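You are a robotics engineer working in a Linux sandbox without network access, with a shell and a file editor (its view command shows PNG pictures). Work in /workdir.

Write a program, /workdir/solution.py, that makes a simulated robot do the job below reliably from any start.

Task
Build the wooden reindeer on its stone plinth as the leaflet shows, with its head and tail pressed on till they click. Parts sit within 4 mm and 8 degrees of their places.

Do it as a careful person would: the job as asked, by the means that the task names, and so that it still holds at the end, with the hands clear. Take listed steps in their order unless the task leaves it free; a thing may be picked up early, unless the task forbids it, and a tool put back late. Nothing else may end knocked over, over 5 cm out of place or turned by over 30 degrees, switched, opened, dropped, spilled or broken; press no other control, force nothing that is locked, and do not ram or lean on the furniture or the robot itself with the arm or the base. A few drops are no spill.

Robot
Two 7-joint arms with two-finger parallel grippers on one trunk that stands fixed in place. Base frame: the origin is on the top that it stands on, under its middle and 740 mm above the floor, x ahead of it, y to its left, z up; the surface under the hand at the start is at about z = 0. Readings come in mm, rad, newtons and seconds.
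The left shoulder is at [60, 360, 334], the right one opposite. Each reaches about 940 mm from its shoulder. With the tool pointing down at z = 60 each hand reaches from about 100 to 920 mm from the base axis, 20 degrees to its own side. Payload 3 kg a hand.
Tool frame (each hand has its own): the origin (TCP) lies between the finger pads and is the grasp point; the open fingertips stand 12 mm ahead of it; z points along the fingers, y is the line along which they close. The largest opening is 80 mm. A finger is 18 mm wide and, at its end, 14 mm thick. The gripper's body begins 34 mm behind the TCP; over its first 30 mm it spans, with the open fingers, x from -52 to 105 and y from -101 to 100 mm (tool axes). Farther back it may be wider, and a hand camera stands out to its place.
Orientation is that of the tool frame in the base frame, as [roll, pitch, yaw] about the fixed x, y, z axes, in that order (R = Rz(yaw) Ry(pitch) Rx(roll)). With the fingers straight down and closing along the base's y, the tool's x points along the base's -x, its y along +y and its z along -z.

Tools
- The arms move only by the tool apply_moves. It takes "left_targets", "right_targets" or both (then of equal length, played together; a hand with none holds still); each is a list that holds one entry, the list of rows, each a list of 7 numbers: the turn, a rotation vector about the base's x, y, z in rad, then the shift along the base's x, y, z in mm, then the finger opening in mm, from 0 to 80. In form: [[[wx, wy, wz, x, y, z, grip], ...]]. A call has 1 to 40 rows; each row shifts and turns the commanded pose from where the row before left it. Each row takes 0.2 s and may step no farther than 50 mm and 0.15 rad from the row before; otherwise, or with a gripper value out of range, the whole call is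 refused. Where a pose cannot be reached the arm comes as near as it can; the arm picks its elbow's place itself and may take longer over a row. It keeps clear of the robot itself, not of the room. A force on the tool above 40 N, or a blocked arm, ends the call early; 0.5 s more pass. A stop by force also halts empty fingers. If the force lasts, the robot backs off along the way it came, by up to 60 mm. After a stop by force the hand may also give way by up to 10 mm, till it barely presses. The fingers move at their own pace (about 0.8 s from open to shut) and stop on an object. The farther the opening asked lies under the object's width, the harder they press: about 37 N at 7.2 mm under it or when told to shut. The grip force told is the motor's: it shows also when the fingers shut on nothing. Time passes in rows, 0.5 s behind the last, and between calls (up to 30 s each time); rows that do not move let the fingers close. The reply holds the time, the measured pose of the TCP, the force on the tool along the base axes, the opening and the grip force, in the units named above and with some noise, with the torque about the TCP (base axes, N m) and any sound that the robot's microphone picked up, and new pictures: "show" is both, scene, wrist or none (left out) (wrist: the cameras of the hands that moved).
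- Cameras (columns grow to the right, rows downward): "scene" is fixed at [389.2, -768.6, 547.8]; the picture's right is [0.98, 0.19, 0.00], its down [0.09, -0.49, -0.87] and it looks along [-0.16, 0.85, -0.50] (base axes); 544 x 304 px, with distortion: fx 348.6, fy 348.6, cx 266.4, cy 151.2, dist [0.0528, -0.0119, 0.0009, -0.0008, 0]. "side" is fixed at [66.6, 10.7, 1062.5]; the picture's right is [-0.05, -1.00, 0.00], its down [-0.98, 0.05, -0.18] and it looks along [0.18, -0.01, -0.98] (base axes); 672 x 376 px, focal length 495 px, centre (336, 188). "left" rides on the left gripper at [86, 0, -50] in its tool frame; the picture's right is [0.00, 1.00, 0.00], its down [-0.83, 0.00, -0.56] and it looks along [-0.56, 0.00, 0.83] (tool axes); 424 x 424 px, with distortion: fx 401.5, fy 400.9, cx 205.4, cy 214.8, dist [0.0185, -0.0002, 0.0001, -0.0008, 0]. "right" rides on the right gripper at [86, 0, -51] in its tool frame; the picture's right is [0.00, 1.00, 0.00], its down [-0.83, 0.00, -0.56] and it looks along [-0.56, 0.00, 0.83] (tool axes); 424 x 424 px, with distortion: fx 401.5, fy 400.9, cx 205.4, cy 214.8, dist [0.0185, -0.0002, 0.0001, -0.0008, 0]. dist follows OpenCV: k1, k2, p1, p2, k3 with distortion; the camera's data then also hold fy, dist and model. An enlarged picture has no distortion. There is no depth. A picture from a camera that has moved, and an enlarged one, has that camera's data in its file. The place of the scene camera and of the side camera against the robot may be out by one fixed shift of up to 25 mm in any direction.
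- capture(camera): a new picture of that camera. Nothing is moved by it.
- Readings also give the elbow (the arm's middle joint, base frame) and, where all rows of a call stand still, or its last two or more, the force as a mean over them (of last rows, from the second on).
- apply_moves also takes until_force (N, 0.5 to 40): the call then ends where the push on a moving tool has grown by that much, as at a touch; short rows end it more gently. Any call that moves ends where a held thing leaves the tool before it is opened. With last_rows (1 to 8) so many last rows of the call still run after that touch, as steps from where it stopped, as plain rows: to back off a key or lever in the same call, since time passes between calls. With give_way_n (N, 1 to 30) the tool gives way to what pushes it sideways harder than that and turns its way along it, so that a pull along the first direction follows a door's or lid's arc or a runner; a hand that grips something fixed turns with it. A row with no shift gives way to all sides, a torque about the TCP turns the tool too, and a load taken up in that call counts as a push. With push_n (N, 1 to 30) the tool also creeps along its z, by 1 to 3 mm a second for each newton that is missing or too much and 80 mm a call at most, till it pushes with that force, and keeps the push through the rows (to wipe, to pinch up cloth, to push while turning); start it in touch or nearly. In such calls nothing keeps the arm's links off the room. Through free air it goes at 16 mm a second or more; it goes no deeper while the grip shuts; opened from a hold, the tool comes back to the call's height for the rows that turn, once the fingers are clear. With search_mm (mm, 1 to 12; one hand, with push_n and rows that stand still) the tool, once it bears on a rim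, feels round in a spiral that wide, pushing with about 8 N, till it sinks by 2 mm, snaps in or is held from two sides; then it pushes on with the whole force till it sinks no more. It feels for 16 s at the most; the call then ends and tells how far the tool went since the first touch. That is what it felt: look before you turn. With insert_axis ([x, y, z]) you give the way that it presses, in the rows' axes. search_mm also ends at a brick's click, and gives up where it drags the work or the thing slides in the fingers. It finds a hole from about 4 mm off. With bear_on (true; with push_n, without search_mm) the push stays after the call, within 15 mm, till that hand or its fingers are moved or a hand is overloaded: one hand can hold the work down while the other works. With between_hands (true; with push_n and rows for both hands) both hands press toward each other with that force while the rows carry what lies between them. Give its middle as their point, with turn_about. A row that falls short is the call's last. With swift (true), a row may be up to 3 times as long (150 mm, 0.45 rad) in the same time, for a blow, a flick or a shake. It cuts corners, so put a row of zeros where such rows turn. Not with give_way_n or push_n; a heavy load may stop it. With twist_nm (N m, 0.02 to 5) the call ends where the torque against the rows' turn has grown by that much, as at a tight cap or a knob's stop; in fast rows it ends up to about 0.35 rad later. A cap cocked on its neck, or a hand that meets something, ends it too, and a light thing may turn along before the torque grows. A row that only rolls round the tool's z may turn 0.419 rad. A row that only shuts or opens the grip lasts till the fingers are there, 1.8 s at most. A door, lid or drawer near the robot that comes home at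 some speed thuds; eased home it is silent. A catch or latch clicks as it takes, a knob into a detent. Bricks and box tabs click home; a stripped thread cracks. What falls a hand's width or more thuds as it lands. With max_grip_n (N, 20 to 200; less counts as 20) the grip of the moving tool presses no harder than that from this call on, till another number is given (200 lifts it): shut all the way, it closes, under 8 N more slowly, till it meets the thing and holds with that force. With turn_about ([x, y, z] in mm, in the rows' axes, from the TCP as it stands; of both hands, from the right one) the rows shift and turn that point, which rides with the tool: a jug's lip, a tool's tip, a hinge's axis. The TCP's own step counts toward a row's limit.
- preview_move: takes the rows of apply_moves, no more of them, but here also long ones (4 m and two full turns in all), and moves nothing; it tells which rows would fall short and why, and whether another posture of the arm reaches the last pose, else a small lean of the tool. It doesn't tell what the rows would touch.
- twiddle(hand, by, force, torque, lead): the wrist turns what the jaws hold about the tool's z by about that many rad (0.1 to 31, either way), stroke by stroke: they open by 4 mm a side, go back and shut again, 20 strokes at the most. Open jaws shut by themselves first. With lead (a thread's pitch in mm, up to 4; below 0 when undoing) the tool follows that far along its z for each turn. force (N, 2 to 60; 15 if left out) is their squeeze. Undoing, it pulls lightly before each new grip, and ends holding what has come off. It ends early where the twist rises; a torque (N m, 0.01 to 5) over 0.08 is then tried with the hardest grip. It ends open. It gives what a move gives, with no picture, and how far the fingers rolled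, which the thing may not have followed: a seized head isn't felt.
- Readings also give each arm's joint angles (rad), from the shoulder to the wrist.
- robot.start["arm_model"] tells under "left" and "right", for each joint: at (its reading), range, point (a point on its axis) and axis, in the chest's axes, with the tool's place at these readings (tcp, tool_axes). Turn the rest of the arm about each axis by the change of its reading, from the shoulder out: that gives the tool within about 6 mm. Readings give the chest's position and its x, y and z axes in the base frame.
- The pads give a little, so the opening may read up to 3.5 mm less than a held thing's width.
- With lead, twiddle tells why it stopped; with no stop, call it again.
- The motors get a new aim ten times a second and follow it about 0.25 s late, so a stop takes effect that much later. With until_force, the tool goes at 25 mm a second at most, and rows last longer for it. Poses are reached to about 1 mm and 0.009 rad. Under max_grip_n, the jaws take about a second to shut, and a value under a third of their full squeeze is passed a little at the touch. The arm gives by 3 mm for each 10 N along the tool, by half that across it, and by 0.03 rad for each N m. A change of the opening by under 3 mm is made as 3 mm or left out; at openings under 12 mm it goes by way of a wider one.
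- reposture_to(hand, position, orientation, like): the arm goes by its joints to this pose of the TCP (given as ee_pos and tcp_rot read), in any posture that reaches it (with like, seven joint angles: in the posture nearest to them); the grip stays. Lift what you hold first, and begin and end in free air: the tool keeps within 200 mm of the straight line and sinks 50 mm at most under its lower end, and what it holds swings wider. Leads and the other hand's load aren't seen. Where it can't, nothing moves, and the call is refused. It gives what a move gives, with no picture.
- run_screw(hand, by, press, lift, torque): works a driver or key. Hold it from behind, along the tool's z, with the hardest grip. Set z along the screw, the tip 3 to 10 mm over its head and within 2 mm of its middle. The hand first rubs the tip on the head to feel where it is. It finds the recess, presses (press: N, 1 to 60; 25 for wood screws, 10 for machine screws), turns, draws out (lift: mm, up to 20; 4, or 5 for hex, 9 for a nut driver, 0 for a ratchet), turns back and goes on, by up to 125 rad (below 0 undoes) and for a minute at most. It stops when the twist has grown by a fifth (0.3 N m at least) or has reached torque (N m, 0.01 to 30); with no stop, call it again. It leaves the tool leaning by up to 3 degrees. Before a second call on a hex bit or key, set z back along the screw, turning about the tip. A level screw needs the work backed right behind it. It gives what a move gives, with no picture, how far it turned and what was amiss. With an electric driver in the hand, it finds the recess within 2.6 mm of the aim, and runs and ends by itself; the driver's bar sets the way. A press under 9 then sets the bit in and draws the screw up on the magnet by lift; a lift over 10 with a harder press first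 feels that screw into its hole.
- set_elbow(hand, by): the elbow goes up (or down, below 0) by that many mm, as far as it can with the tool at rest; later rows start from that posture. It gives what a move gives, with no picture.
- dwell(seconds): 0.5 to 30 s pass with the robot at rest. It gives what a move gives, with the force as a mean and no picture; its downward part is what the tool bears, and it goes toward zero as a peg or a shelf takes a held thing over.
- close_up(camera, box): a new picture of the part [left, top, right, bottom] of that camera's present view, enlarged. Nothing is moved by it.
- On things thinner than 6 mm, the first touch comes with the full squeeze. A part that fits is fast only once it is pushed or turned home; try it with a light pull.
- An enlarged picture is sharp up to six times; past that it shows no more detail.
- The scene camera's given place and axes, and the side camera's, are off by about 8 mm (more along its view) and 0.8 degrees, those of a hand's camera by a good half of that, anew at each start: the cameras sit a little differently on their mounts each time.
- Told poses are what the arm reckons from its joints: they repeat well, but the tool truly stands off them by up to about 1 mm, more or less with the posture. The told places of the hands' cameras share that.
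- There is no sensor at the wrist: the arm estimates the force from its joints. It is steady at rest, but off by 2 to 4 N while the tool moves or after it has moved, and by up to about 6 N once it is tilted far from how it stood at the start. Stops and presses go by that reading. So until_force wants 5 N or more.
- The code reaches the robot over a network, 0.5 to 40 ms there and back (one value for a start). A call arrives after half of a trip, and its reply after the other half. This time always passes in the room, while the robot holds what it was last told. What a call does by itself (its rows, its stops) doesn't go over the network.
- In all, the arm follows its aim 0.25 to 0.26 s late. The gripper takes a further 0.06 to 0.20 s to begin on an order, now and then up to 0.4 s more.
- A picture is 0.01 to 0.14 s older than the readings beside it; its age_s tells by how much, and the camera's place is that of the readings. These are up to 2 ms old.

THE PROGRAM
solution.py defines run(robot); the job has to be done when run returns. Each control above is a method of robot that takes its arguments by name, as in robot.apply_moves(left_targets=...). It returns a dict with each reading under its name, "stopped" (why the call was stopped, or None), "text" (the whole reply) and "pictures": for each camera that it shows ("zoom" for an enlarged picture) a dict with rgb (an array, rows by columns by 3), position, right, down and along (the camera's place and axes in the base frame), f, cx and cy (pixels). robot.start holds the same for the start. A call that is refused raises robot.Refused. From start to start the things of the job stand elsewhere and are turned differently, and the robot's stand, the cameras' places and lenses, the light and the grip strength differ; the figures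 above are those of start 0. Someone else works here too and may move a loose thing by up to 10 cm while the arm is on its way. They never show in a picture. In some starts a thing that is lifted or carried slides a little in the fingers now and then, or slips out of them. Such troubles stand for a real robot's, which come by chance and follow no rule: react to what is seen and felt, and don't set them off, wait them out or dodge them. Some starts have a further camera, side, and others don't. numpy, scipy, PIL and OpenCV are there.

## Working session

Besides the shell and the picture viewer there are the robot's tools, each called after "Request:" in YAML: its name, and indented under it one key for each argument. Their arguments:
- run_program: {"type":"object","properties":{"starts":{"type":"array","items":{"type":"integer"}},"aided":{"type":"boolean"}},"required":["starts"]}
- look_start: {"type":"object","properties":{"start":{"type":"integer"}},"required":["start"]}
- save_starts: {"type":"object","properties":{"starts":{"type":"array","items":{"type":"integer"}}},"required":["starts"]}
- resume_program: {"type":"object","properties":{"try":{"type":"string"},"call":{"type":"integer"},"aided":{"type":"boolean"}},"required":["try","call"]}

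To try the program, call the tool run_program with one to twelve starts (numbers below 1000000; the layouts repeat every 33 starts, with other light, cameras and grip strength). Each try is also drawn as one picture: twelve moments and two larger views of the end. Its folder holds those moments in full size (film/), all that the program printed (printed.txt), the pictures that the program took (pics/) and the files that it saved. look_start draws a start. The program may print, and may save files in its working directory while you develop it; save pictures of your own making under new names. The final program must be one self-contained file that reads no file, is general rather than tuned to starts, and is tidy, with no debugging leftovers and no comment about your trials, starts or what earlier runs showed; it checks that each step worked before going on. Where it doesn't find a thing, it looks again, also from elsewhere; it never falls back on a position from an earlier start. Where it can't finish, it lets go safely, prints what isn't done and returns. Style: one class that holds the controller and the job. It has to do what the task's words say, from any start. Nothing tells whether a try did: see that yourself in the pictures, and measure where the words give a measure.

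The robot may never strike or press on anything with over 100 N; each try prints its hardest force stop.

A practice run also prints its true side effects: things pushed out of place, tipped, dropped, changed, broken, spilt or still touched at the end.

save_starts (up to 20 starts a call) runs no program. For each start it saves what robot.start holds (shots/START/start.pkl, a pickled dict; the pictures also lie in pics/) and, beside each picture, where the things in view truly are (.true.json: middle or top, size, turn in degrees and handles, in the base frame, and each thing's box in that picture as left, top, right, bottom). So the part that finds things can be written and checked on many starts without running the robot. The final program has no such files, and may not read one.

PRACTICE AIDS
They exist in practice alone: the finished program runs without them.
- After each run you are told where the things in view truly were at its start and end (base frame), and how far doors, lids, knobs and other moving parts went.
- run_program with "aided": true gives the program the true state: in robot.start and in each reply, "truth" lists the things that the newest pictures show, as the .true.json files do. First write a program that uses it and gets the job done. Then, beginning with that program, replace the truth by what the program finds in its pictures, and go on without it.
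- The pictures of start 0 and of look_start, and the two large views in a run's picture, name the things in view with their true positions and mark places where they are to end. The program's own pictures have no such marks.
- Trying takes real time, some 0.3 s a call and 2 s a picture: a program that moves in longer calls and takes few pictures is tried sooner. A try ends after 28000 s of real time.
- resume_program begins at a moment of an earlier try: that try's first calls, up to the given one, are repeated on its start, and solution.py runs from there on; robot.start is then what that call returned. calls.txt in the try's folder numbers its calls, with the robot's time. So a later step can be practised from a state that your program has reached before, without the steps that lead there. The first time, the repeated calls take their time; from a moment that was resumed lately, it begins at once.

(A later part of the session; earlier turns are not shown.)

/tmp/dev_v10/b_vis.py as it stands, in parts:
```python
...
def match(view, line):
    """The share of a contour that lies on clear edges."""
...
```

```bash
cd /workdir; cat dev/c_motion.py
```

```text
class ReindeerBuilder:
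    """Drives the two arms and builds the reindeer with them."""

    def __init__(self, robot):
        self.robot = robot
        self.state = start = robot.start
        self.random = np.random.default_rng(0)
        chest = frame(start["chest position"], np.array(start["chest axes"]).T)
        self.arms = {hand: arm_model(start["arm_model"][hand], chest) for hand in HANDS}
        self.aim = {hand: self.tool(hand) for hand in HANDS}
        self.opening = {hand: float(min(80, start[hand + "_finger_gap"])) for hand in HANDS}
        self.lens = start["pictures"]["left"]
        self.told_mount = {hand: inverse(self.tool(hand)) @ make_view(start["pictures"][hand], hand).told for hand in HANDS}
        self.mounts = {hand: np.eye(4) for hand in HANDS}
        self.load = {hand: None for hand in HANDS}
        self.trails = {hand: [] for hand in HANDS}  # the postures that each arm has come through, the latest first
        self.tints, self.bounds, self.sheet = {}, None, None
        self.boards, self.loose, self.built = [], [], []
        self.offset = np.eye(4)  # from where the parent of the part in work belongs to where it was last seen
        self.decoys, self.misses = [], []  # finds that were not there, and tool poses that didn't work
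        self.clicked = self.bumped = False

    # ------------------------------------------------------------ readings and plain moves

    def tool(self, hand):
        return frame(self.state[hand + "_ee_pos"], Rotation.from_euler("xyz", self.state[hand + "_tcp_rot"]).as_matrix())

    def joints(self, hand):
        return np.array(self.state[hand + "_joint angles"])

    def gap(self, hand):
        return self.state[hand + "_finger_gap"]

    def force(self, hand):
        return np.array(self.state[hand + "_contact_force"])

    def holding(self, hand):
        """Whether the fingers press on something. Fingers that are still closing are given time to arrive."""
        if self.opening[hand] == 0 and self.gap(hand) > 2 and self.state[hand + "_grip_force"] <= 5:
            self.move(hand, self.aim[hand], still=3)
        return self.state[hand + "_grip_force"] > 5 and self.gap(hand) > 2

    def rows(self, hand, goal, step):
        twist = twist_between(self.aim[hand], goal)
        count = max(1, int(np.ceil(max(np.linalg.norm(twist[3:]) / step, np.linalg.norm(twist[:3]) / (0.004 * step)))))
        return [[*map(float, twist / min(count, 36)), self.opening[hand]]] * min(count, 36)

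    def move(self, hand, goal, step=20.0, still=0, **options):
        """Go straight to a pose, then rest for some rows. False if the move was stopped."""
        start = self.aim[hand]
        rows = self.rows(hand, goal, step) + [[0, 0, 0, 0, 0, 0, self.opening[hand]]] * still
        self.state = self.robot.apply_moves(**{hand + "_targets": [rows]}, **options)
        self.clicked |= any(sound in str(self.state.get("heard")) for sound in ("snap", "click"))
        self.aim[hand] = goal
        short_by = np.linalg.norm(twist_between(goal, self.tool(hand))[3:])
        if self.state["stopped"] or (short_by > 5 and np.linalg.norm(self.force(hand)) < 5):
            twist, got = twist_between(start, goal), self.tool(hand)[:3, 3] - start[:3, 3]
            share = got @ twist[3:] / max(twist[3:] @ twist[3:], 1e-6)
            on_line = nudged(start, np.clip(share, 0, 1) * twist, start[:3, 3])
            off = np.linalg.norm(on_line[:3, 3] - self.tool(hand)[:3, 3])
            self.aim[hand] = on_line if off < 2.5 else self.tool(hand)
            return False
        return True

    def jaws(self, hand, opening):
        self.opening[hand] = float(np.clip(opening, 0, 80))
        self.move(hand, self.aim[hand])

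    def in_reach(self, hand, *goals):
        """Whether the arm's own controller can follow straight lines through these poses."""
        rows = [[*map(float, twist_between(a, b) / 4), self.opening[hand]]
                for a, b in zip((self.aim[hand],) + goals, goals) for _ in range(4)]
        return "fall short" not in self.robot.preview_move(**{hand + "_targets": [rows]})["text"]

    # ------------------------------------------------------------ free space

    def obstacles(self, *skip):
        """The table, the walls, the camera post, and all things but those to be skipped."""
        room = self.bounds or Record(far=650, left=545, right=-900)
        result = [slab([-900, -1500, -500], [1500, 1500, 0]), slab([room.far - 8, -1500, 0], [1500, 1500, 1500]),
                  slab([-900, room.left - 8, 0], [1500, 1500, 1500]), slab([-900, -1500, 0], [1500, room.right - 60, 160]),
                  slab([-70, -50, 0], [50, 50, 60]), slab([-90, -30, 50], [90, 30, 115]),
                  slab([-200, -25, 0], [15, 25, 1500]), slab([-250, -150, 780], [120, 150, 1500])]
        if self.bounds is None:
            return result + [slab([0, -900, 0], [900, 900, 130]), slab([500, -900, 0], [900, 900, 270])]
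        for things, swell in (([self.sheet], 3), (self.boards + self.built, 0), (self.loose, 2)):
            result += [box for thing in things if not any(thing is other for other in skip) for box in boxes_of(thing, swell)]
        return result

    def feet(self, leave=0.0):
        """The columns of both arms, as far round them as the arms' controller keeps clear, less some leave."""
        return [(frame(arm.points[0] * [1, 1, 0] + centre), np.array(half), swell - leave) for arm in self.arms.values()
                for centre, half, swell in (([0, 0, 120], [0, 0, 80], 101.5), ([-80, 0, 45], [0, 0, 0], 104))]

    def robot_obstacles(self, hand, other_joints=None):
        """Both arms' feet and the other arm with its load, as obstacles."""
        other = OTHER[hand]
        tool, centres, radii = link_balls(self.arms[other], np.atleast_2d(
            self.joints(other) if other_joints is None else other_joints))
        result = [(frame(c), np.zeros(3), r + 20) for row in centres for c, r in zip(row, radii)] + self.feet()
        if self.load[other]:
            load = self.load[other]
            result += [(at @ load.grip @ pose, half, 0.0) for at in tool for pose, half in load.thing.model.boxes]
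        return result

    def hand_room(self, hand, tools, obstacles, cap=40.0):
        """Free space round the gripper at each of these poses."""
        return np.minimum(finger_room(tools, self.gap(hand), obstacles, cap), palm_room(tools, obstacles, cap))

    def arm_room(self, hand, joints, obstacles):
        """Free space round the links from the elbow to the wrist in each posture, and between them and the shoulder."""
        _, centres, radii = link_balls(self.arms[hand], joints)
        links = slice(5, -len(BULK_BALLS))
        own = np.linalg.norm(centres[:, 9:, None] - centres[:, None, :5], axis=3) - radii[9:, None] - radii[:5] - 4
        bent = np.linalg.norm(centres[:, -len(BULK_BALLS):, None] - centres[:, None, 7:11], axis=3) \
            - radii[-len(BULK_BALLS):, None] - radii[7:11] + 8
        outer = distance(centres[:, links], radii[links] + 6, obstacles)
        return np.minimum.reduce([outer, own.min((1, 2)), bent.min((1, 2))])

    def room_for(self, hand, joints, obstacles):
        """For each posture: the free space round the hand with what it holds, that round the arm, and their least height."""
        tools, centres, radii = link_balls(self.arms[hand], joints)
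        room, height = self.hand_room(hand, tools, obstacles), (centres[..., 2] - radii).min(1)
        if self.load[hand]:
            points = carry(tools @ self.load[hand].grip, self.load[hand].thing.model.skin)
            room, height = np.minimum(room, distance(points, 3.0, obstacles)), np.minimum(height, points[..., 2].min(1))
        return np.c_[room, self.arm_room(hand, joints, obstacles), height]

    def postures(self, hand, poses, obstacles, seeds, hint=REST_POSTURE):
        """For each sequence of tool poses, the best postures that run through it, and their cost."""
        arm, (count, length) = self.arms[hand], poses.shape[:2]
        starts = REST_POSTURE + self.random.normal(size=(count, seeds, 7)) * [0.6, 0.4, 0.6, 0.3, 1.1, 0.6, 1.4]
        starts[:, 0], starts[:, 1] = self.joints(hand), hint
        poses, joints = np.repeat(poses, seeds, 0), np.zeros((count * seeds, length, 7))
        live, previous = np.arange(count * seeds), starts.reshape(-1, 7)
        cost = np.zeros(count * seeds)
        for k in range(length):
            if len(live):
                joints[live, k], good = solve(arm, poses[live, k], previous, 10 if k else 30)
                room = self.arm_room(hand, joints[live, k], obstacles)
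                good &= (room > 0) & ((np.abs(joints[live, k] - previous).max(1) < 0.5) | (k == 0))
                edge = np.minimum(joints[live, k] - arm.low, arm.high - joints[live, k])
                cost[live] = np.maximum(cost[live], (((joints[live, k] - REST_POSTURE) * JOINT_COSTS) ** 2).sum(1)
                                        + 1.5 * (1 - room / 40) ** 2 + 20 * (np.maximum(0, 0.35 - edge) ** 2).sum(1))
                cost[live[~good]] = np.inf
                live, previous = live[good], joints[live[good], k]
        cost = cost.reshape(count, seeds)
        best = cost.argmin(1)
        return joints.reshape(count, seeds, length, 7)[np.arange(count), best], cost.min(1)

    # ------------------------------------------------------------ travel

    def passable(self, hand, ends, obstacles, wanted):
        """A test of straight joint moves: do they keep the wanted room and height, or what the ends allow near those?"""
        need = self.room_for(hand, ends, obstacles) - [1.5, 1.5, 4]

        def marks(joints):
            return carry(forward(self.arms[hand], joints)[0], HAND_MARKS)

        def least(joints):
            moved_by = np.linalg.norm(marks(joints)[:, None] - marks(ends), axis=3).max(2)
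            turned_by = np.abs(joints[:, None] - ends).max(2)
            growth = np.stack([(moved_by - 25) / 12, 25 * (turned_by - 0.1), 200 * (turned_by - 0.1)], -1)
            return np.minimum(wanted, (need + np.maximum(0, growth) * np.maximum(1, -need / 10)).min(1))

        def free(a, b):
            result, counts = np.ones(len(a), bool), (np.abs(b - a).max(1) / 0.3).astype(int) + 1
            owner = np.repeat(np.arange(len(a)), counts)
            steps = (b - a)[owner] / counts[owner, None]
            joints = a[owner] + np.concatenate([np.arange(count) + 0.5 for count in counts])[:, None] * steps
            for ample in (np.inf, 36, -np.inf):  # the steps get finer wherever the hand has less room than this
                room = self.room_for(hand, joints, obstacles)
                result[owner[(room < least(joints)).any(1)]] = False
                again = result[owner] & (room[:, 0] < ample)
                if not again.any():
                    break
                owner, joints, steps = (np.repeat(array[again], 5, 0) for array in (owner, joints, steps / 5))
                joints += np.resize(np.arange(-2, 3), len(owner))[:, None] * steps
            return result
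        return free

    def route(self, hand, goal, obstacles, wanted, rounds, trail=()):
        """Postures that lead to the goal by straight joint moves, or None.

        Paths are grown from both ends, and from a trail that leads back from the start as far as that is free.
        """
        arm, ends = self.arms[hand], np.array([self.joints(hand), goal])
        free, tools = self.passable(hand, ends, obstacles, wanted), forward(arm, ends)[0]
        back = np.array([ends[0], *trail])
        reach = np.cumprod(free(back[:-1], back[1:])).sum() if trail else 0
        trees = [[list(back[:k + 1]) for k in range(reach + 1)], [[ends[1]]]]
        for spread in np.linspace(0.15, 0.9, rounds):
            first, last = (np.array([path[-1] for path in tree]) for tree in trees)
            behind, ahead = (np.array([path_length(path) for path in tree]) for tree in trees)
            gaps = np.linalg.norm(first[:, None] - last, axis=2)
            order = np.argsort(behind[:, None] + 1.5 * gaps + ahead, axis=None)[:1000]
            order = order[np.sort(self.random.permutation(len(order))[:200])]
            for i, j in (np.unravel_index(order[k:k + 40], gaps.shape) for k in range(0, len(order), 40)):
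                for k in np.flatnonzero(free(first[i], last[j])):
                    return shortcut(np.array(trees[0][i[k]] + trees[1][j[k]][::-1]), free)
            lifts = self.random.normal(size=(2, 20, 3)) * 200 * spread + [0, 0, 110]
            raised = solve(arm, (frame(lifts) @ tools[:, None]).reshape(-1, 4, 4), np.repeat(ends, 20, 0))[0]
            mixed = self.random.dirichlet([0.6] * 3, 50) @ np.vstack([ends, PARKED])
            mixed += self.random.normal(size=(50, 7)) * spread
            vias = np.clip(np.vstack([raised, mixed]), arm.low + 0.2, arm.high - 0.2)
            for tree, nodes in zip(trees, (first, last)):
                near = np.tile(np.linalg.norm(vias[:, None] - nodes, axis=2).argmin(1), 2)
                steps = np.vstack([vias, 0.35 * vias + 0.65 * nodes[near[:len(vias)]]])
                tree += [tree[near[k]] + [steps[k]] for k in np.flatnonzero(free(nodes[near], steps))]
        return None

    def reposture(self, hand, joints, pose=None, splits=3):
        """Go straight to a posture, by halves if the arm refuses; pose is the tool's exact goal. False if it fails."""
        pose = forward(self.arms[hand], joints[None])[0][0] if pose is None else pose
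        try:
            self.state = self.robot.reposture_to(hand=hand, position=pose[:3, 3].tolist(), like=joints.tolist(),
                                                 orientation=Rotation.from_matrix(pose[:3, :3]).as_euler("xyz").tolist())
        except self.robot.Refused:
            return (splits > 0 and self.reposture(hand, (self.joints(hand) + joints) / 2, None, splits - 1)
                    and self.reposture(hand, joints, pose, splits - 1))
        arrived = not self.state["stopped"] and np.linalg.norm(twist_between(pose, self.tool(hand))[3:]) < 4
        self.aim[hand] = pose if arrived else self.tool(hand)
        return arrived

    def travel(self, hand, joints, pose=None):
        """Go through free space to a posture, if possible above all loose parts. False if it can't."""
        obstacles = self.obstacles() + self.robot_obstacles(hand)
        path = (self.route(hand, joints, obstacles, (22, 22, ABOVE_PARTS), 4)
                or self.route(hand, joints, obstacles, (14, 14, 0), 7, self.trails[hand]))
        if path is None:
            return False
        stops = [stop for a, b in zip(path, path[1:])
                 for stop in np.linspace(a, b, int((np.abs(b - a) / [1, 1, 1, 1, 1.3, 1.3, 2.5]).max()) + 2)[1:]]
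        for before, stop in zip(path[:1] + stops, stops):
            if not self.reposture(hand, stop, pose if stop is stops[-1] else None):
                if self.state["stopped"] and "left the tool" not in self.state["stopped"]:
                    self.reposture(hand, before)
                    raise InterruptedError(f"the {hand} arm met something on its way")
                return False
            self.trails[hand] = [self.joints(hand), *self.trails[hand][:15]]
        return True

    def park(self, hand):
        return np.abs(self.joints(hand) - PARKED).max() < 0.2 or self.travel(hand, PARKED)

    def make_way(self, hand):
        """Park the other arm; if this one is in its way, park this one first."""
        if not self.park(OTHER[hand]) and self.park(hand):
            self.park(OTHER[hand])

    # ------------------------------------------------------------ looking

    def camera(self, hand, tool=None):
        return (self.tool(hand) if tool is None else tool) @ self.told_mount[hand] @ self.mounts[hand]

    def snap(self, hand, target=None, size=0):
        """A picture from a hand's camera, enlarged so as to span a size (mm) round a target."""
        height, width = self.lens["rgb"].shape[:2]
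        half, middle = min(height, width) / 2, np.array([width, height]) / 2
        if target is not None:
            local = carry(inverse(self.camera(hand)), target)
            scale = self.lens["f"] / max(local[2], 30)
            half = np.clip(scale * size / 2, half / 4, half)
            middle = np.clip(local[:2] * scale + [self.lens["cx"], self.lens["cy"]], half, 2 * middle - half)
        corner = np.floor(middle - half).astype(int)
        box = [*corner.tolist(), *(corner + int(2 * half)).tolist()]
        view = make_view(self.robot.close_up(camera=hand, box=box)["pictures"]["zoom"], hand)
        view.pose = view.told @ self.mounts[hand]
        view.blinds = [(hand_shape(round(self.gap(h)), h != hand), self.tool(h), 1.2 if h == hand else 2.0) for h in HANDS]
        return view

    def view_poses(self, hand, target, directions, ranges, rolls):
        """Tool poses whose camera looks at a target from directions, distances and rolls; with the direction of each."""
        toward = -unit(directions)
        right = unit(np.cross(Z + 1e-3 * X, -toward))
        axes = np.stack([right, np.cross(toward, right), toward], -1)
        cameras = (frame(target, axes)[:, None, None] @ frame(-np.outer(ranges, Z))[:, None] @ frame(axes=turn(Z, rolls)))
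        return cameras.reshape(-1, 4, 4) @ inverse(self.camera(hand, np.eye(4))), np.repeat(
            np.arange(len(toward)), len(ranges) * len(rolls))

    def go_to_best(self, hand, tools, costs, obstacles=None, sink=0):
        """Travel to the cheapest of these tool poses that the arm can reach, and sink from by so much. False if none."""
        obstacles, loaded = obstacles or self.obstacles() + self.robot_obstacles(hand), self.holding(hand)
        room = self.hand_room(hand, tools, obstacles)
        costs = np.where(room > (4 if sink else 14), costs + (1 - room / 40), np.inf)
        order, failed = np.argsort(costs)[:min(np.isfinite(costs).sum(), 800)], []
        for chunk in (order[k:k + 160] for k in range(0, len(order), 160)):
            joints, cost = self.postures(hand, shifted(tools[chunk, None], -np.outer(np.unique([0, sink]), Z)), obstacles, 5)
            good = np.isfinite(cost)
            chunk, joints, cost = chunk[good], joints[good, 0], cost[good] + costs[chunk[good]]
            if good.any():
                change = joints - self.joints(hand)
                way = self.joints(hand) + np.linspace(0.15, 0.85, 6)[:, None, None] * change
                clash = np.maximum(0, -self.room_for(hand, way.reshape(-1, 7), obstacles)[:, :2].min(1))
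                cost += 0.3 * np.abs(change).max(1) + clash.reshape(6, -1).mean(0) / 12
            for _ in range(min(3, good.sum())):
                k = np.argmin(cost + sum(8 * np.exp(-((joints - other)[:, :4] ** 2).sum(1)) for other in failed))
                if self.travel(hand, joints[k], tools[chunk[k]]):
                    return True
                failed.append(joints[k])
                if len(failed) == 7 or loaded != self.holding(hand):
                    return False
        return False

    def look(self, hand, points, elevation, ranges, earlier=(), blinds=(), obstacles=None, axis=None):
        """Bring a hand's camera to where it sees points from about an elevation.

        It looks past the blinds, from aside of earlier views and, if an axis is given, partly along that.
        """
        points = np.atleast_2d(points)
        target = points.mean(0)
        heights, bearings = np.radians([(h, b) for h in (12, 22, 34, 48, 62, 76, 89.9) if abs(h - elevation) < 42
                                        for b in range(0, 360, 20 if h < 70 else 45 if h < 80 else 360)]).T
        directions = np.c_[np.cos(heights) * np.cos(bearings), np.cos(heights) * np.sin(bearings), np.sin(heights)]
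        costs = ((np.degrees(heights) - elevation) / 22) ** 2
        for view in earlier:
            costs += 5 * (1 - np.linalg.norm(np.cross(directions, unit(view.pose[:3, 3] - target)), axis=1))
        if axis is not None:
            costs += 6 * np.maximum(0, 0.65 - np.abs(directions @ axis))
        for k, direction in enumerate(directions if blinds else ()):
            eye = target + ranges[0] * direction
            costs[k] += 6 * np.any([hidden(points, eye, *blind) for blind in blinds], 0).mean()
        tools, index = self.view_poses(hand, target, directions, ranges, np.arange(0, 360, 40))
        far = np.linalg.norm(self.camera(hand, tools)[:, :3, 3] - target, axis=1) - ranges[0]
        return self.go_to_best(hand, tools, costs[index] + np.abs(far) / 120, obstacles)
```

```bash
cd /workdir; cat dev/dbg.py; cat dev/sum.py; cat dev/consts.py; cat dev/mkfinal.py; cat dev/ed.py
```

```text
import time as _time, pickle as _pickle, sys as _sys, traceback as _tb
np.set_printoptions(suppress=True, precision=2, linewidth=200)
_OUT = []
_DIR = '.'
def _p(*a):
    _OUT.append(' '.join(str(x) for x in a))
    open(_DIR + '/trace.txt', 'a').write(_OUT[-1] + '\n')
class Logged:
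    def __init__(s, robot):
        s.r = robot; s.start = robot.start; s.Refused = robot.Refused; s.log = [('start', {}, robot.start)]
    def __getattr__(s, name):
        f = getattr(s.r, name)
        def call(**k):
            try: rep = f(**k)
            except s.Refused as e:
                s.log.append((name, k, str(e))); _p('     REFUSED', name, str(e)[:200]); raise
            s.log.append((name, k, rep))
            if rep.get('stopped') and 'as much as was asked' not in rep['stopped']: _p('     STOP', len(s.log) - 1, name, rep['stopped'][:300])
            if name == 'preview_move' and 'short' in rep['text']: _p('     PREVIEW', rep['text'][:300])
            extra = [x for x in rep if x not in ('stopped', 'text', 'time_s', 'pictures', 'truth') and not x.startswith(('left', 'right', 'chest', 'stopped in', 'head pan', 'stops so'))]
            if name in ('apply_moves', 'reposture_to', 'dwell') and extra: _p('     NOTE', len(s.log) - 1, [(x, rep[x]) for x in extra])
            return rep
        return call
def _pose(p):
    return '%s yaw %.1f tilt %.1f' % (p[:3, 3].round(1), np.degrees(np.arctan2(p[1, 0], p[0, 0])), angle(p[:3, 2], Z))
def _draw(views, things, name):
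    ims = []
    views = [copy.copy(v) for v in views]; things = [copy.copy(t) for t in things]
    if views and len(things) > 1: fit(views, [], (3, 2, 1.2, .7), [copy.copy(t) for t in things])
    for view in views:
        im = np.ascontiguousarray(view.rgb[..., ::-1])
        for t in things:
            for u in outline(view, t.model, t.pose, [(o.model, o.pose, -.2) for o in things if o is not t]).pixels:
                cv2.circle(im, tuple(np.round(u * 16).astype(int)), 5, (255, 255, 0), -1, cv2.LINE_AA, 4)
        ims.append(im)
    if ims: cv2.imwrite(_DIR + '/' + name + '.jpg', np.hstack(ims))
_LAST = {}
def _keep(name):
    f = globals()[name]
    def g(*a, **k):
        _LAST[name] = f(*a, **k); return _LAST[name]
    globals()[name] = g
for _n in ('recognise', 'best_fit', 'fitted'): _keep(_n)
def _wrap(name, after):
    f = getattr(ReindeerBuilder, name, None)
    if f is None: return
    def g(self, *a, **k):
        t0 = _time.process_time(); n0 = len(self._views)
        r = f(self, *a, **k)
        text = after(self, r, [v for v in self._views[n0:] if v], *a, **k)
        if text is not None: _p('%d %s:' % (len(self.robot.log) - 1, name), text, '(%.0fs)' % (_time.process_time() - t0) if _time.process_time() - t0 > 3 else '')
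        return r
    setattr(ReindeerBuilder, name, g)
ReindeerBuilder._views = []
def _snap(s, r, v, *a, **k):
    s._views.append(r)
    if len(s._views) > 12: s._views[-13] = None
_wrap('snap', _snap)
_wrap('calibrate', lambda s, r, v, p: '%s %s agree %s mounts %s' % (r, _pose(p.pose), np.array([agreement([w], p) for w in v]), [twist_between(np.eye(4), m) * [57.3, 57.3, 57.3, 1, 1, 1] for m in s.mounts.values()]))
_loose = lambda s, r, v, *a, **k: '%s boards %s\n' % (_pose(s.built[0].pose), [_pose(b.pose) for b in s.boards]) + '\n'.join('      %s %s tilt %.0f sc %.2f' % (t.kind, middle(t).round(), angle(t.pose[:3, 2], Z), getattr(t, 'score', 0)) for t in s.loose)
_wrap('survey', _loose); _wrap('search', _loose)
def _insp(s, r, v, t, *a):
    _draw(v[-2:], [t], 'd%03d_inspect_%s' % (len(s.robot.log) - 1, t.kind))
    return '%s %s %s mid %s %s agree [%.2f]' % (r, v[0].hand if v else '', t.kind, middle(t).round(1), _pose(t.pose), getattr(_LAST.get('recognise'), 'score', 0))
_wrap('inspect', _insp)
_wrap('best_plan', lambda s, r, v, t, *a, **k: 'None' if r is None else '%s%s cost %.1f w %s hold %s slant %.0f %.0f goal %s q %s %s' % ('' if r.final else 'DETOUR ', r.hand, r.cost, r.width, r.hold[:3, 3].round(1), angle((r.start @ r.hold)[:3, 2], -Z), angle((r.goal @ r.hold)[:3, 2], -Z), _pose(r.goal), r.pick_joints[1], r.place_joints[1]))
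_wrap('pinch_plan', lambda s, r, v, t: 'None' if r is None else '%s cost %.1f w %.1f hold %s axis %s slant %.0f down %s' % (r.hand, r.cost, r.width, r.hold[:3, 3].round(1), r.hold[:3, 1].round(2), angle(r.lift, Z), -t.pose[2, :3]))
def _pick(s, r, v, t, plan):
    if not r: _draw(v, [t], 'd%03d_pick_%s' % (len(s.robot.log) - 1, t.kind))
    return '%s gap %s force %s shift %s agree %s' % (r, s.gap(plan.hand), s.force(plan.hand), twist_between(plan.start, t.pose, t.model.centre)[3:], '[%.2f]' % _LAST['fitted'].match)
_wrap('pick', _pick)
def _meas(s, r, v, hand, views, slack, least):
    t = s.held(hand); _draw(views, [t] + s.built, 'd%03d_measure_%s' % (len(s.robot.log) - 1, t.kind))
    plan = s._plan; g = s.goal_of(t.kind, plan); tip = carry(inverse(plan.twin), np.mean(PARTS[t.kind].tips, 0))
    d = twist_between(plan.hold, inverse(s.load[hand].grip)) * [57.3, 57.3, 57.3, 1, 1, 1]
    return '%s agree [%.2f] n %d inhand %s off %s base %s' % (bool(r), _LAST['best_fit'].match, len(views), d.round(1), (twist_between(g, t.pose, tip) * [57.3, 57.3, 57.3, 1, 1, 1]).round(1), (twist_between(np.eye(4), s.offset, g[:3, 3]) * [57.3, 57.3, 57.3, 1, 1, 1]).round(1))
_wrap('measure', _meas)
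def _off(s, hand):
    t = s.held(hand); plan = s._plan; tip = carry(inverse(plan.twin), np.mean(PARTS[t.kind].tips, 0))
    return (twist_between(s.goal_of(t.kind, plan), t.pose, tip) * [57.3, 57.3, 57.3, 1, 1, 1]).round(1)
_wrap('align', lambda s, r, v, hand, plan, h: 'h %s off %s' % (h, _off(s, hand)) if h < 2 else None)
_wrap('lower', lambda s, r, v, hand, *a: '%s %s F %s gap %s off %s' % (r, np.round(a, 1), s.force(hand), s.gap(hand), _off(s, hand) if s.load[hand] and getattr(s._plan, 'final', 0) and s.load[hand].thing.kind == ORDER[len(s.built) - 1] else '') if a[0] > 2 else None)
_wrap('watch', lambda s, r, v, hand, plan, *e: 'ok %d %s' % (len(e), s.joints(OTHER[hand])) if r else 'FAILED %d' % len(e))
_wrap('look', lambda s, r, v, *a, **k: None if r else 'FAILED')
_wrap('route', lambda s, r, v, hand, q, o, w, n, *t: None if w[2] else 'LOW %s %s' % (hand, 'FAILED' if r is None else len(r)))
_wrap('travel', lambda s, r, v, hand, q, *a: None if r else 'FAILED %s %s' % (hand, q))
_wrap('park', lambda s, r, v, hand: None if r else 'FAILED ' + hand)
def _ss(s, r, v, cam):
    if not r: _draw(v, s.built, 'd%03d_moved' % (len(s.robot.log) - 1))
    return None if r else 'FALSE %s' % _pose(s.built[0].pose)
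_wrap('stands_still', _ss)
_wrap('press', lambda s, r, v, hand, l: 'clicked %s %s' % (s.clicked, _off(s, hand) if s.load[hand] else ''))
_wrap('come_near', lambda s, r, v, hand, q, p: '%s %s last %s dq %s' % (r, hand, s.robot.log[-1][0], (s.joints(hand) - q)))
_wrap('follow_sheet', lambda s, r, v, *a: '%s match %.2f' % (_pose(s.sheet.pose), s.sheet.match))
_wrap('blocker', lambda s, r, v, *a: str(r and r.kind))
_wrap('thumb', lambda s, r, v, *a: 'THUMB')
_wrap('drag', lambda s, r, v, *a: 'DRAG')
_wrap('touch', lambda s, r, v, *a: '%s %s' % (r, _pose(s.tool(r)) if r else ''))
_wrap('put_away', lambda s, r, v, *a: 'PUT AWAY')
_wrap('lay_down', lambda s, r, v, *a: 'laid at %s' % middle(s.loose[-1]).round())
_wrap('carry_over', lambda s, r, v, *a: None if r else 'FAILED')
_wrap('line_up', lambda s, r, v, *a: None if r else 'FAILED')
_wrap('slide_home', lambda s, r, v, *a: None if r else 'FAILED')
def _seen(s, r, v, kind, seat, afresh):
    _draw(v, s.built + ([r] if r else []), 'd%03d_seat_%s' % (len(s.robot.log) - 1, kind))
    return '%s agree [%.2f] n %d off %s' % (('NONE' if r is None else 'seen') + ' AFRESH' * afresh, _LAST['best_fit'].match, len(v), (twist_between(seat, _LAST['best_fit'].pose) * [57.3, 57.3, 57.3, 1, 1, 1]).round(1))
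_wrap('seen_on_seat', _seen)
_wrap('accept', lambda s, r, v, *a: None if r else 'REJECTED')
_wrap('seated_after_all', lambda s, r, v, *a: 'AFTER ALL %s' % r if v else None)
_pk = ReindeerBuilder.pick
def _pick2(self, thing, plan):
    self._plan = plan; return _pk(self, thing, plan)
ReindeerBuilder.pick = _pick2
def _fp(s, r, v, kind):
    if not r: return '%s FALSE' % kind
    t = s.built[-1]
    par = next(b for b in s.built if b.kind == PARTS[kind].parent)
    return 'DONE %s mid %s rel %s t=%.0f\n' % (kind, middle(t).round(1), _pose(inverse(par.pose) @ t.pose), s.state['time_s'])
_wrap('fit_part', _fp)
SABOTAGE = 0.0
DOUBT = 0
_ac = ReindeerBuilder.accept
def _ac2(self, seen, seat):
    tally = self.__dict__.setdefault('_doubts', {})
    n = tally[len(self.built)] = tally.get(len(self.built), 0) + 1
    if DOUBT and n <= 1 + (len(self.built) + DOUBT) % 2:
        _p('     SABOTAGE doubt', seen.kind, n, (twist_between(self.parent_shift(seen) @ inverse(self.offset) @ seat, seen.pose) * [57.3, 57.3, 57.3, 1, 1, 1]).round(1))
        return False
    return _ac(self, seen, seat)
ReindeerBuilder.accept = _ac2
_rp = ReindeerBuilder.reposture
def _rp2(self, hand, joints, pose=None, splits=3):
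    if SABOTAGE and self.load[hand] and self.holding(hand) and self.load[hand].thing.kind not in self.__dict__.setdefault('_dropped', []) \
            and _RNG.random() < SABOTAGE:
        self._dropped.append(self.load[hand].thing.kind)
        _rp(self, hand, self.joints(hand) + _RNG.random() * (joints - self.joints(hand)))
        if self.holding(hand):
            _p('     SABOTAGE', self.load[hand].thing.kind, middle(self.held(hand)).round())
            self.jaws(hand, self.gap(hand) + 8); self.robot.dwell(seconds=1.0); self.jaws(hand, 0)
        self.state = dict(self.state, stopped='the held thing left the tool')
        return False
    return _rp(self, hand, joints, pose, splits)
ReindeerBuilder.reposture = _rp2
def run(robot):
    global _RNG, DOUBT
    _RNG = np.random.default_rng(int(robot.start['pictures']['left']['rgb'].sum()))
    if DOUBT: DOUBT = 1 + int(_RNG.integers(2))
    robot = Logged(robot); t0 = _time.time()
    try:
        b = ReindeerBuilder(robot)
        try: b.build()
        finally: b.withdraw()
    except Exception:
        _p(_tb.format_exc()[-1500:]); print('ENDED BY', _tb.format_exc()[-200:])
    finally:
        _p('real %.0f cpu %.0f mem %d' % (_time.time() - t0, _time.process_time(), __import__('resource').getrusage(0).ru_maxrss >> 10))
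        open(_DIR + '/trace.txt', 'w').write('\n'.join(_OUT))
        if _DIR == '.': _pickle.dump(robot.log, open('log.pkl', 'wb'))
import sys,re,glob
for pat in sys.argv[1:]:
  for d in sorted(glob.glob('/workdir/runs/'+pat+'*')):
    print('==',d.split('/')[-1]); skip=False
    for l in open(d+'/trace.txt').read().split('\n'):
        m=re.match(r'(\d+) (\w+): (.*)',l)
        if not m:
            if re.search('SABOT|STOP|REFUSED|PREVIEW|Error|real|thud|crack',l): print(l.strip()[:150].replace('; the commanded pose is now the measured one',''))
            continue
        n,k,t=m.groups(); nums=lambda key:[float(x) for x in re.search(key+r' \[([^\]]*)\]',t).group(1).split()]
        show=False
        if k=='calibrate': show=t.startswith('False') or min(nums('agree'))<.55
        elif k=='inspect': show=t.startswith('False') or min(nums('agree') or [0])<.58
        elif k=='best_plan': show=t.startswith(('None','DETOUR')) or float(re.search(r'cost (\S+)',t).group(1))>6; t=t.split(' goal')[0]
        elif k=='pick': show=t.startswith('False') or min(nums('agree'))<.5 or max(map(abs,nums('shift')))>3
        elif k=='measure':
            h=nums('inhand'); show=t.startswith('False') or min(nums('agree'))<.63 or (max(map(abs,h[3:]))>4 or max(map(abs,h[:3]))>7) and not skip
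            skip=skip or show; t=re.sub(r' base \[[^\]]*\]','',t)
        elif k=='align': show=max(map(abs,nums('off')[3:5]))>.6
        elif k=='watch': show='FAILED' in t or bool(re.search(r'\(\d\ds',t))
        elif k=='lower' or k=='follow_sheet': show=False
        elif k=='come_near': show=not t.startswith('True') or 'apply_moves' not in t or max(map(abs,nums('dq')))>.15
        elif k=='press': show='True' not in t
        elif k=='seen_on_seat': show=t.startswith('NONE') or min(nums('agree'))<.63 or max(map(abs,nums('off')[3:]))>1.3 or max(map(abs,nums('off')[:2]))>4.5
        elif k=='fit_part': show='FALSE' in t; skip=False
        elif k=='survey': show=False
        elif k in ("route","travel"): show=False
        else: show=True
        if show: print(n,k,re.sub(r'\s+',' ',t)[:170])



# ---------------------------------------------------------------- the kit

PLINTH_TOP, BOARD_TOP = 22.0, 18.0
FLOORS = (0, BOARD_TOP)
ORDER = ("leg", "leg", "body", "collar", "head", "antler", "antler", "tail")
MODELS = {"plinth": plinth_shape(), "board": board_shape(), "sheet": sheet_shape(), "leg": leg_shape(), "body": body_shape(),
          "collar": collar_shape(), "head": head_shape(), "antler": antler_shape(), "tail": tail_shape()}
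ROUND, HALF_ROUND = range(0, 360, 15), range(0, 180, 15)
SAME, FLIPPED, SPUN = (frame(axes=turn(Z, yaws)) for yaws in ([0], [0, 180], ROUND))

# tone: the material that gives it away.        twins: its symmetries.
# rests: (what points down, how deep it sticks in a board, yaws).
# lays: the sides on which it may be laid down, the handiest first.
# holds: (point, closing axis, width, how far the pads may sit off the point, cost).
# parent, seats: where it belongs.              tips: its points that meet the parent first.
# depth: how far it slides home from there.     clicks: whether it has to be pressed till it clicks.
PARTS = {
    "leg": Record(
        tone="wood", twins=FLIPPED, rests=[(-Z, 14, HALF_ROUND), (X, 0, ROUND), (Y, 0, ROUND)],
        lays=[X], holds=[((0, 0, 58), X, 16, 7, 0), ((0, 0, 48), Y, 44, 9, 0.8), ((0, 0, 22), Y, 43, 9, 1.5)],
        parent="plinth", seats=frame([[-40, 0, 0], [40, 0, 0]]), tips=[(0, -15, -14), (0, 15, -14)], depth=14, clicks=False),
    "body": Record(
        tone="wood", twins=SAME, rests=[(-Z, 0, ROUND), (Y, 0, ROUND), (-Y, 0, ROUND), ((-0.4, 0, 0.9), 0, ROUND)],
        lays=[-Z, Y, -Y], holds=[((-3, 0, 22), Y, 42, 9, 0), ((-3, 0, 20), Z, 40, 9, 1), ((43, 0, 57), X, 20, 5, 3)],
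        parent="plinth", seats=frame([0, 0, 70]) @ FLIPPED, tips=[(-40, 0, 0), (40, 0, 0)], depth=14, clicks=False),
    "collar": Record(
        tone="red", twins=np.vstack([SPUN, frame(axes=turn(X, 180)) @ SPUN]),
        rests=[(-Z, 0, [0]), ((0.4, 0, -0.9), 0, ROUND), ((1, 0, -1), 0, ROUND), (X, 0, HALF_ROUND)],
        lays=[-Z, X], holds=[((0, 0, 0), Y, 36, 7, 0), ((-9, 0, 0), Z, 12, 7, 2)],
        parent="body", seats=frame([[43, 0, 46]]), tips=[(0, 0, -6)], depth=43, clicks=False),
    "head": Record(
        tone="wood", twins=SAME,
        rests=[(-Z, 0, ROUND), (Z, 0, ROUND), (-X, 0, ROUND), ((0, 0.9, -0.45), 0, ROUND), ((0, -0.9, -0.45), 0, ROUND)],
        lays=[-Z, -X, Z], holds=[((2, 0, 15), Y, 34, 9, 0), ((3, 0, 16), Z, 32, 7, 1), ((16.5, 0, 17.3), X, 69, 4, 1.5)],
        parent="body", seats=frame([[43, 0, 72]]), tips=[(0, 0, 0)], depth=11, clicks=True),
    "antler": Record(
        tone="white", twins=SAME, rests=[(-Z, 12, ROUND), (X, 0, ROUND), (-X, 0, ROUND)],
        lays=[X, -X], holds=[((0, 17, 39), X, 6, 6, 0), ((0, 8, 22), (0, 0.826, -0.564), 5.2, 9, 2)],
        parent="head", seats=frame([[-2, 8.5, 32], [-2, -8.5, 32]]) @ FLIPPED, tips=[(0, 0, -12)], depth=12, clicks=False),
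    "tail": Record(
        tone="white", twins=SPUN, rests=[(-Z, 12, [0]), (X, 0, ROUND)],
        lays=[X], holds=[((0, 0, 11.5), Y, 17, 6, 0), ((0, 0, 8), Z, 40, 6, 2)],
        parent="body", seats=frame([[-48, 0, 40]]), tips=[(0, 0, -12)], depth=12, clicks=True)}

# Any way up, for a part that has fallen and leans on something.
TUMBLED = [(down, 0, ROUND) for down in itertools.product(range(-2, 3), repeat=3) if np.abs(down).max() == 2]

# How far a fit may move a thing: three turns (rad) and three shifts (mm).
LOOSE = (0.15, 0.15, 0.3, 10, 10, 6)
LEVEL = (0.002, 0.002, 0.1, 15, 15, 0.3)
KNOWN = (0.02, 0.02, 0.04, 3, 3, 0.7)
RESTING = (0.03, 0.03, 0.1, 4, 4, 0.15)
TRIM = (0.001, 0.001, 0.008, 2, 2, 0.15)
SEATED = (0.05, 0.05, 0.1, 2, 2, 3)
HELD = (0.015, 0.12, 0.015, 4, 1, 4)
FIRM = (0.005, 0.02, 0.005, 0.5, 0.3, 0.5)
# The same for a built part against the others, for all of them together, for a view, and for a camera on its hand.
PLAY = (0.01, 0.01, 0.02, 0.6, 0.6, 0.5)
SWAY = (0.003, 0.003, 0.01, 1.5, 1.5, 0.8)
VIEW_SLACK = (0.002, 0.002, 0.002, 0.8, 0.8, 0.8)
MOUNT_SLACK = (0.012, 0.012, 0.012, 8, 8, 8)

# How a part may have turned and slid between the pads, along the tool's axes.
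SLIPS = [(0, tilt, 0, x, 0, z) for tilt in (0, -0.12, 0.12, -0.35, 0.35, -0.6, 0.6)
         for x in (0, -5, 5) for z in (0, -5, 5, 10, 15)]

# Ways to slant a downward tool about its level closing axis.
SLANTS = np.arange(-60, 61, 15)

BLUSH = np.array([0.83, -0.55])
APPROACH, LIFT, ABOVE_PARTS = 45.0, 60.0, 112.0
ATTEMPTS = 24
import re,sys
parts=[open('/workdir/dev/'+f).read().strip('\n') for f in 'a_geom.py a2_parts.py consts.py b_vis.py b2_find.py c_motion.py'.split()]
text='\n\n\n'.join(parts)+'\n\n'+open('/workdir/dev/d_job.py').read().strip('\n')+'\n'
open(sys.argv[1],'w').write(text)
def edit(p,*pairs):
    p='/workdir/dev/'+p; s=open(p).read()
    for a,b in pairs:
        key=a[0] if isinstance(a,tuple) else a
        if s.count(key)!=1: print('EDIT FAILED',p,repr(key[:70]),s.count(key)); continue
        if isinstance(a,tuple):
            i=s.index(a[0]); j=s.index(a[1],i) if a[1] else len(s); s=s[:i]+b+s[j:]
        else: s=s.replace(a,b)
    open(p,'w').write(s)
```

```bash
cd /workdir; grep -n "def pegged" -A6 dev/*.py; grep -n "pegged" dev/*.py; sed -n 232,284p dev/d_job.py; grep -n "def board_shape" -A12 dev/a2_parts.py; grep -n "def over" -A8 dev/*.py
```

```text
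dev/b2_find.py:446:def pegged(thing):
dev/b2_find.py-447-    """Whether a part stands with its pegs in a board."""
dev/b2_find.py-448-    return angle(thing.pose[:3, 2], Z) < 10 and lowest(thing) < BOARD_TOP - 5 < thing.pose[2, 3]
dev/b2_find.py-449-
dev/b2_find.py-450-
dev/b2_find.py-451-def course(tools, rises):
dev/b2_find.py-452-    """For each grasp, the tool's poses: drawn back, at the part, and risen with it."""
dev/b2_find.py:446:def pegged(thing):
dev/d_job.py:709:        plan = None if pegged(thing) else self.pinch_plan(thing)
dev/d_job.py:713:        return (blocker and self.clear_away(blocker) or not pegged(thing) and self.drag(thing)
            effort[HANDS.index(hand), (np.abs(tools - miss)[:, :3] < [0.4, 0.4, 0.4, 20]).all((1, 2))] += 7
        return effort, joints

    def efforts(self, thing, poses, rises, costs, onward, most):
        """Grasp costs with the arms' effort added, by hand, direction, offset and pose; and the arms' postures.

        Postures are sought only for so many grasps as promise most with their onward costs.
        """
        holds, bound = grasps(thing.kind)[0], costs + onward[..., None]
        order = np.argsort(bound.min(1), axis=None)[:min(most, np.isfinite(bound.min(1)).sum())]
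        way, pose = np.unravel_index(order, bound[:, 0].shape)
        effort = np.full((2,) + bound[:, 0].shape, np.inf)
        joints = np.zeros(effort.shape + (3, 7))
        effort[:, way, pose], joints[:, way, pose] = self.strain(
            thing, poses[pose] @ holds[way, bound[way, :, pose].argmin(1)], rises[pose])
        return costs + effort[:, :, None], joints

    def plan(self, thing, goals, detour, tight):
        """The best hand, grasp and postures to take a part to one of these goals, or None.

        With a detour the part may instead be laid down where it can be taken in a better way.
        A tight plan leaves less room round the hand.
        """
        kind, twins = thing.kind, PARTS[thing.kind].twins
        holds, widths, own = grasps(kind)
        starts, ends = upright_twin(thing) @ twins, (goals[:, None] @ twins).reshape(-1, 4, 4)
        top = max(carry(other.pose, other.model.corners)[:, 2].max() for other in self.built)
        heights = np.maximum(top + 22 - carry(ends, thing.model.corners)[..., 2].min(1), PARTS[kind].depth + 40)
        fixed, margin, most = self.obstacles(thing) + self.feet(7 * tight), 3.5 if tight else 6, 1400 if detour else 400
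        picks = grasp_costs(kind, starts, fixed, margin, 60) + own[..., None]
        places, place_joints = self.efforts(
            thing, ends, heights, grasp_costs(kind, ends, fixed, 4, 45), own if detour else picks.min(2), most)
        rests = self.free_rests(thing, PARTS[kind].lays) if detour else []
        if len(rests):
            rises = np.full(len(rests), LIFT)
            lays, lay_joints = self.efforts(thing, rests, rises, grasp_costs(kind, rests, fixed, 6, 60), own, most)
            onward = places.min(3)
            for _ in range(3):
                via = lays + (lays + (onward + own)[..., None]).min((0, 1, 2)) + 0.5
                onward = np.minimum(onward, via.min(3))
            ends, heights = np.vstack([ends, rests]), np.r_[heights, rises]
            places, place_joints = np.concatenate([places, via], 3), np.concatenate([place_joints, lay_joints], 2)
        picks, pick_joints = self.efforts(thing, starts, np.full(len(starts), LIFT), picks, places.min((0, 3)), most)
        total = picks.min(3) + places.min(3)
        best = k, way, offset = np.unravel_index(total.argmin(), total.shape)
        if not np.isfinite(total[best]):
            return None
        i, j = picks[best].argmin(), places[best].argmin()
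        return Record(cost=total[best], hand=HANDS[k], hold=holds[way, offset], width=widths[way], margin=margin,
                      give=8, lift=LIFT * Z, start=starts[i], pick_joints=pick_joints[k, way, i],
                      final=j < len(ends) - len(rests), twin=twins[j % len(twins)], goal=ends[j], height=heights[j],
                      place_joints=place_joints[k, way, j])

54:def board_shape():
55-    return shape([block([270, 280, 18], [0, 0, -9], "board")])
56-
57-
58-def sheet_shape():
59-    """The leaflet, which stands like a tent; the origin is the middle of its front foot."""
60-    side = ((0, 0), (90, 265), (135, 265), (195, 0))
61-    return shape([solid([[x, y, z] for y in (-210, 210) for x, z in side], "paper")],
62-                 boxes=[(frame(axes=turn(Y, 19)) @ frame([60, 0, 140]), np.array([66, 221, 146])),
63-                        (frame([145, 0, 135]), np.array([55, 221, 135]))])
64-
65-
66-@functools.lru_cache(None)
dev/b2_find.py:61:def over(thing, seat):
dev/b2_find.py-62-    """Whether a part is at a seat, seen from above."""
dev/b2_find.py-63-    return np.linalg.norm((thing.pose - seat)[:2, 3]) < 40
dev/b2_find.py-64-
dev/b2_find.py-65-
dev/b2_find.py-66-def lowest(thing):
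dev/b2_find.py-67-    return carry(thing.pose, thing.model.corners)[:, 2].min()
dev/b2_find.py-68-
dev/b2_find.py-69-
--
dev/b2_find.py:348:def overlap(a, b):
dev/b2_find.py-349-    """Whether two things fill much the same place; a thing that only lies on the plinth doesn't."""
dev/b2_find.py-350-    skin = -2 if "plinth" in (a.kind, b.kind) else 2
dev/b2_find.py-351-    return any((distance(carry(p.pose, p.model.skin)[:, None], 0.0, boxes_of(q)) < skin).mean() > 0.3
dev/b2_find.py-352-               for p, q in ((a, b), (b, a)))
dev/b2_find.py-353-
dev/b2_find.py-354-
dev/b2_find.py-355-# ---------------------------------------------------------------- grasps
dev/b2_find.py-356-
--
dev/d_job.py:10:    def overview(self, again):
dev/d_job.py-11-        """Pictures of the whole table from above; from other places when it is looked over again."""
dev/d_job.py-12-        views = []
dev/d_job.py-13-        for hand, side in zip(HANDS, (1, -1)):
dev/d_job.py-14-            for place in ((230, 430), (440, 380), (460, 100), (190, 130)):
dev/d_job.py-15-                target = np.r_[np.multiply(place, [1, side]) + again * self.random.uniform(-90, 90, 2), 0]
dev/d_job.py-16-                if self.look(hand, target, 76 if again else 90, [500]):
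dev/d_job.py-17-                    views.append(self.snap(hand))
dev/d_job.py-18-            self.park(hand)
```

```bash
cd /workdir; python - <<'E'
import glob,re,collections
rows=[]
for f in sorted(glob.glob('runs/0[12][0-9]_*/trace.txt'))+sorted(glob.glob('runs/03*/trace.txt')):
    L=open(f).read().split('\n')
    for i,l in enumerate(L):
        m=re.match(r'(\d+) lower: (\w+) \[\s*(\S+)\s+7\.?\s+1\.?\s*\] F \[([^\]]*)\] gap (\S+) off \[([^\]]*)\]',l)
        if m:
            off=[float(x) for x in m.group(6).split()]
            rows.append((f.split('/')[1],int(m.group(1)),m.group(2),float(m.group(3)),off[5],float(m.group(4).split()[2]),float(m.group(5))))
print(len(rows))
print(collections.Counter((r[2],r[3]) for r in rows))
for r in sorted(rows,key=lambda r:r[4])[:25]: print(r)
E
```

```text
518
Counter({('True', 19.0): 207, ('True', 17.0): 184, ('True', 48.0): 62, ('True', 16.0): 60, ('False', 17.0): 3, ('False', 48.0): 2})
('019_start216', 122, 'True', 19.0, -0.7, 1.3, 42.8)
('030_start476', 298, 'False', 48.0, -0.7, 5.8, 34.1)
('012_start26', 78, 'True', 19.0, -0.6, -0.5, 15.9)
('023_start239', 122, 'True', 19.0, -0.5, 0.1, 16.0)
('013_start68', 508, 'True', 17.0, -0.4, 2.1, 5.9)
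('022_start238', 329, 'False', 48.0, -0.4, 8.3, 33.8)
('013_start69', 244, 'True', 19.0, -0.3, 1.5, 41.9)
('015_start114', 289, 'True', 19.0, -0.3, 2.0, 42.0)
('015_start114', 549, 'True', 17.0, -0.3, 0.6, 6.0)
('016_start150', 170, 'True', 19.0, -0.3, 3.2, 16.0)
('020_start222', 131, 'True', 19.0, -0.3, -1.6, 15.9)
('024_start285', 413, 'True', 17.0, -0.3, 0.8, 5.8)
('026_start313', 362, 'False', 17.0, -0.3, 5.6, 5.9)
('027_start294', 402, 'False', 17.0, -0.3, 6.1, 6.0)
('013_start77', 192, 'True', 19.0, -0.2, 0.6, 42.6)
('018_start189', 227, 'True', 19.0, -0.2, 0.4, 16.0)
('022_start243', 168, 'True', 19.0, -0.2, -0.2, 16.0)
('022_start243', 369, 'True', 17.0, -0.2, -0.2, 6.0)
('024_start266', 424, 'True', 17.0, -0.2, -2.0, 5.8)
('026_start313', 133, 'True', 19.0, -0.2, -1.2, 16.0)
('027_start309', 257, 'True', 48.0, -0.2, -0.9, 33.8)
('027_start379', 290, 'True', 48.0, -0.2, 1.5, 33.8)
('029_start455', 169, 'True', 19.0, -0.2, 1.4, 16.0)
('015_start102', 327, 'True', 48.0, -0.1, 0.2, 33.8)
('015_start114', 395, 'True', 48.0, -0.1, 2.6, 34.1)
```

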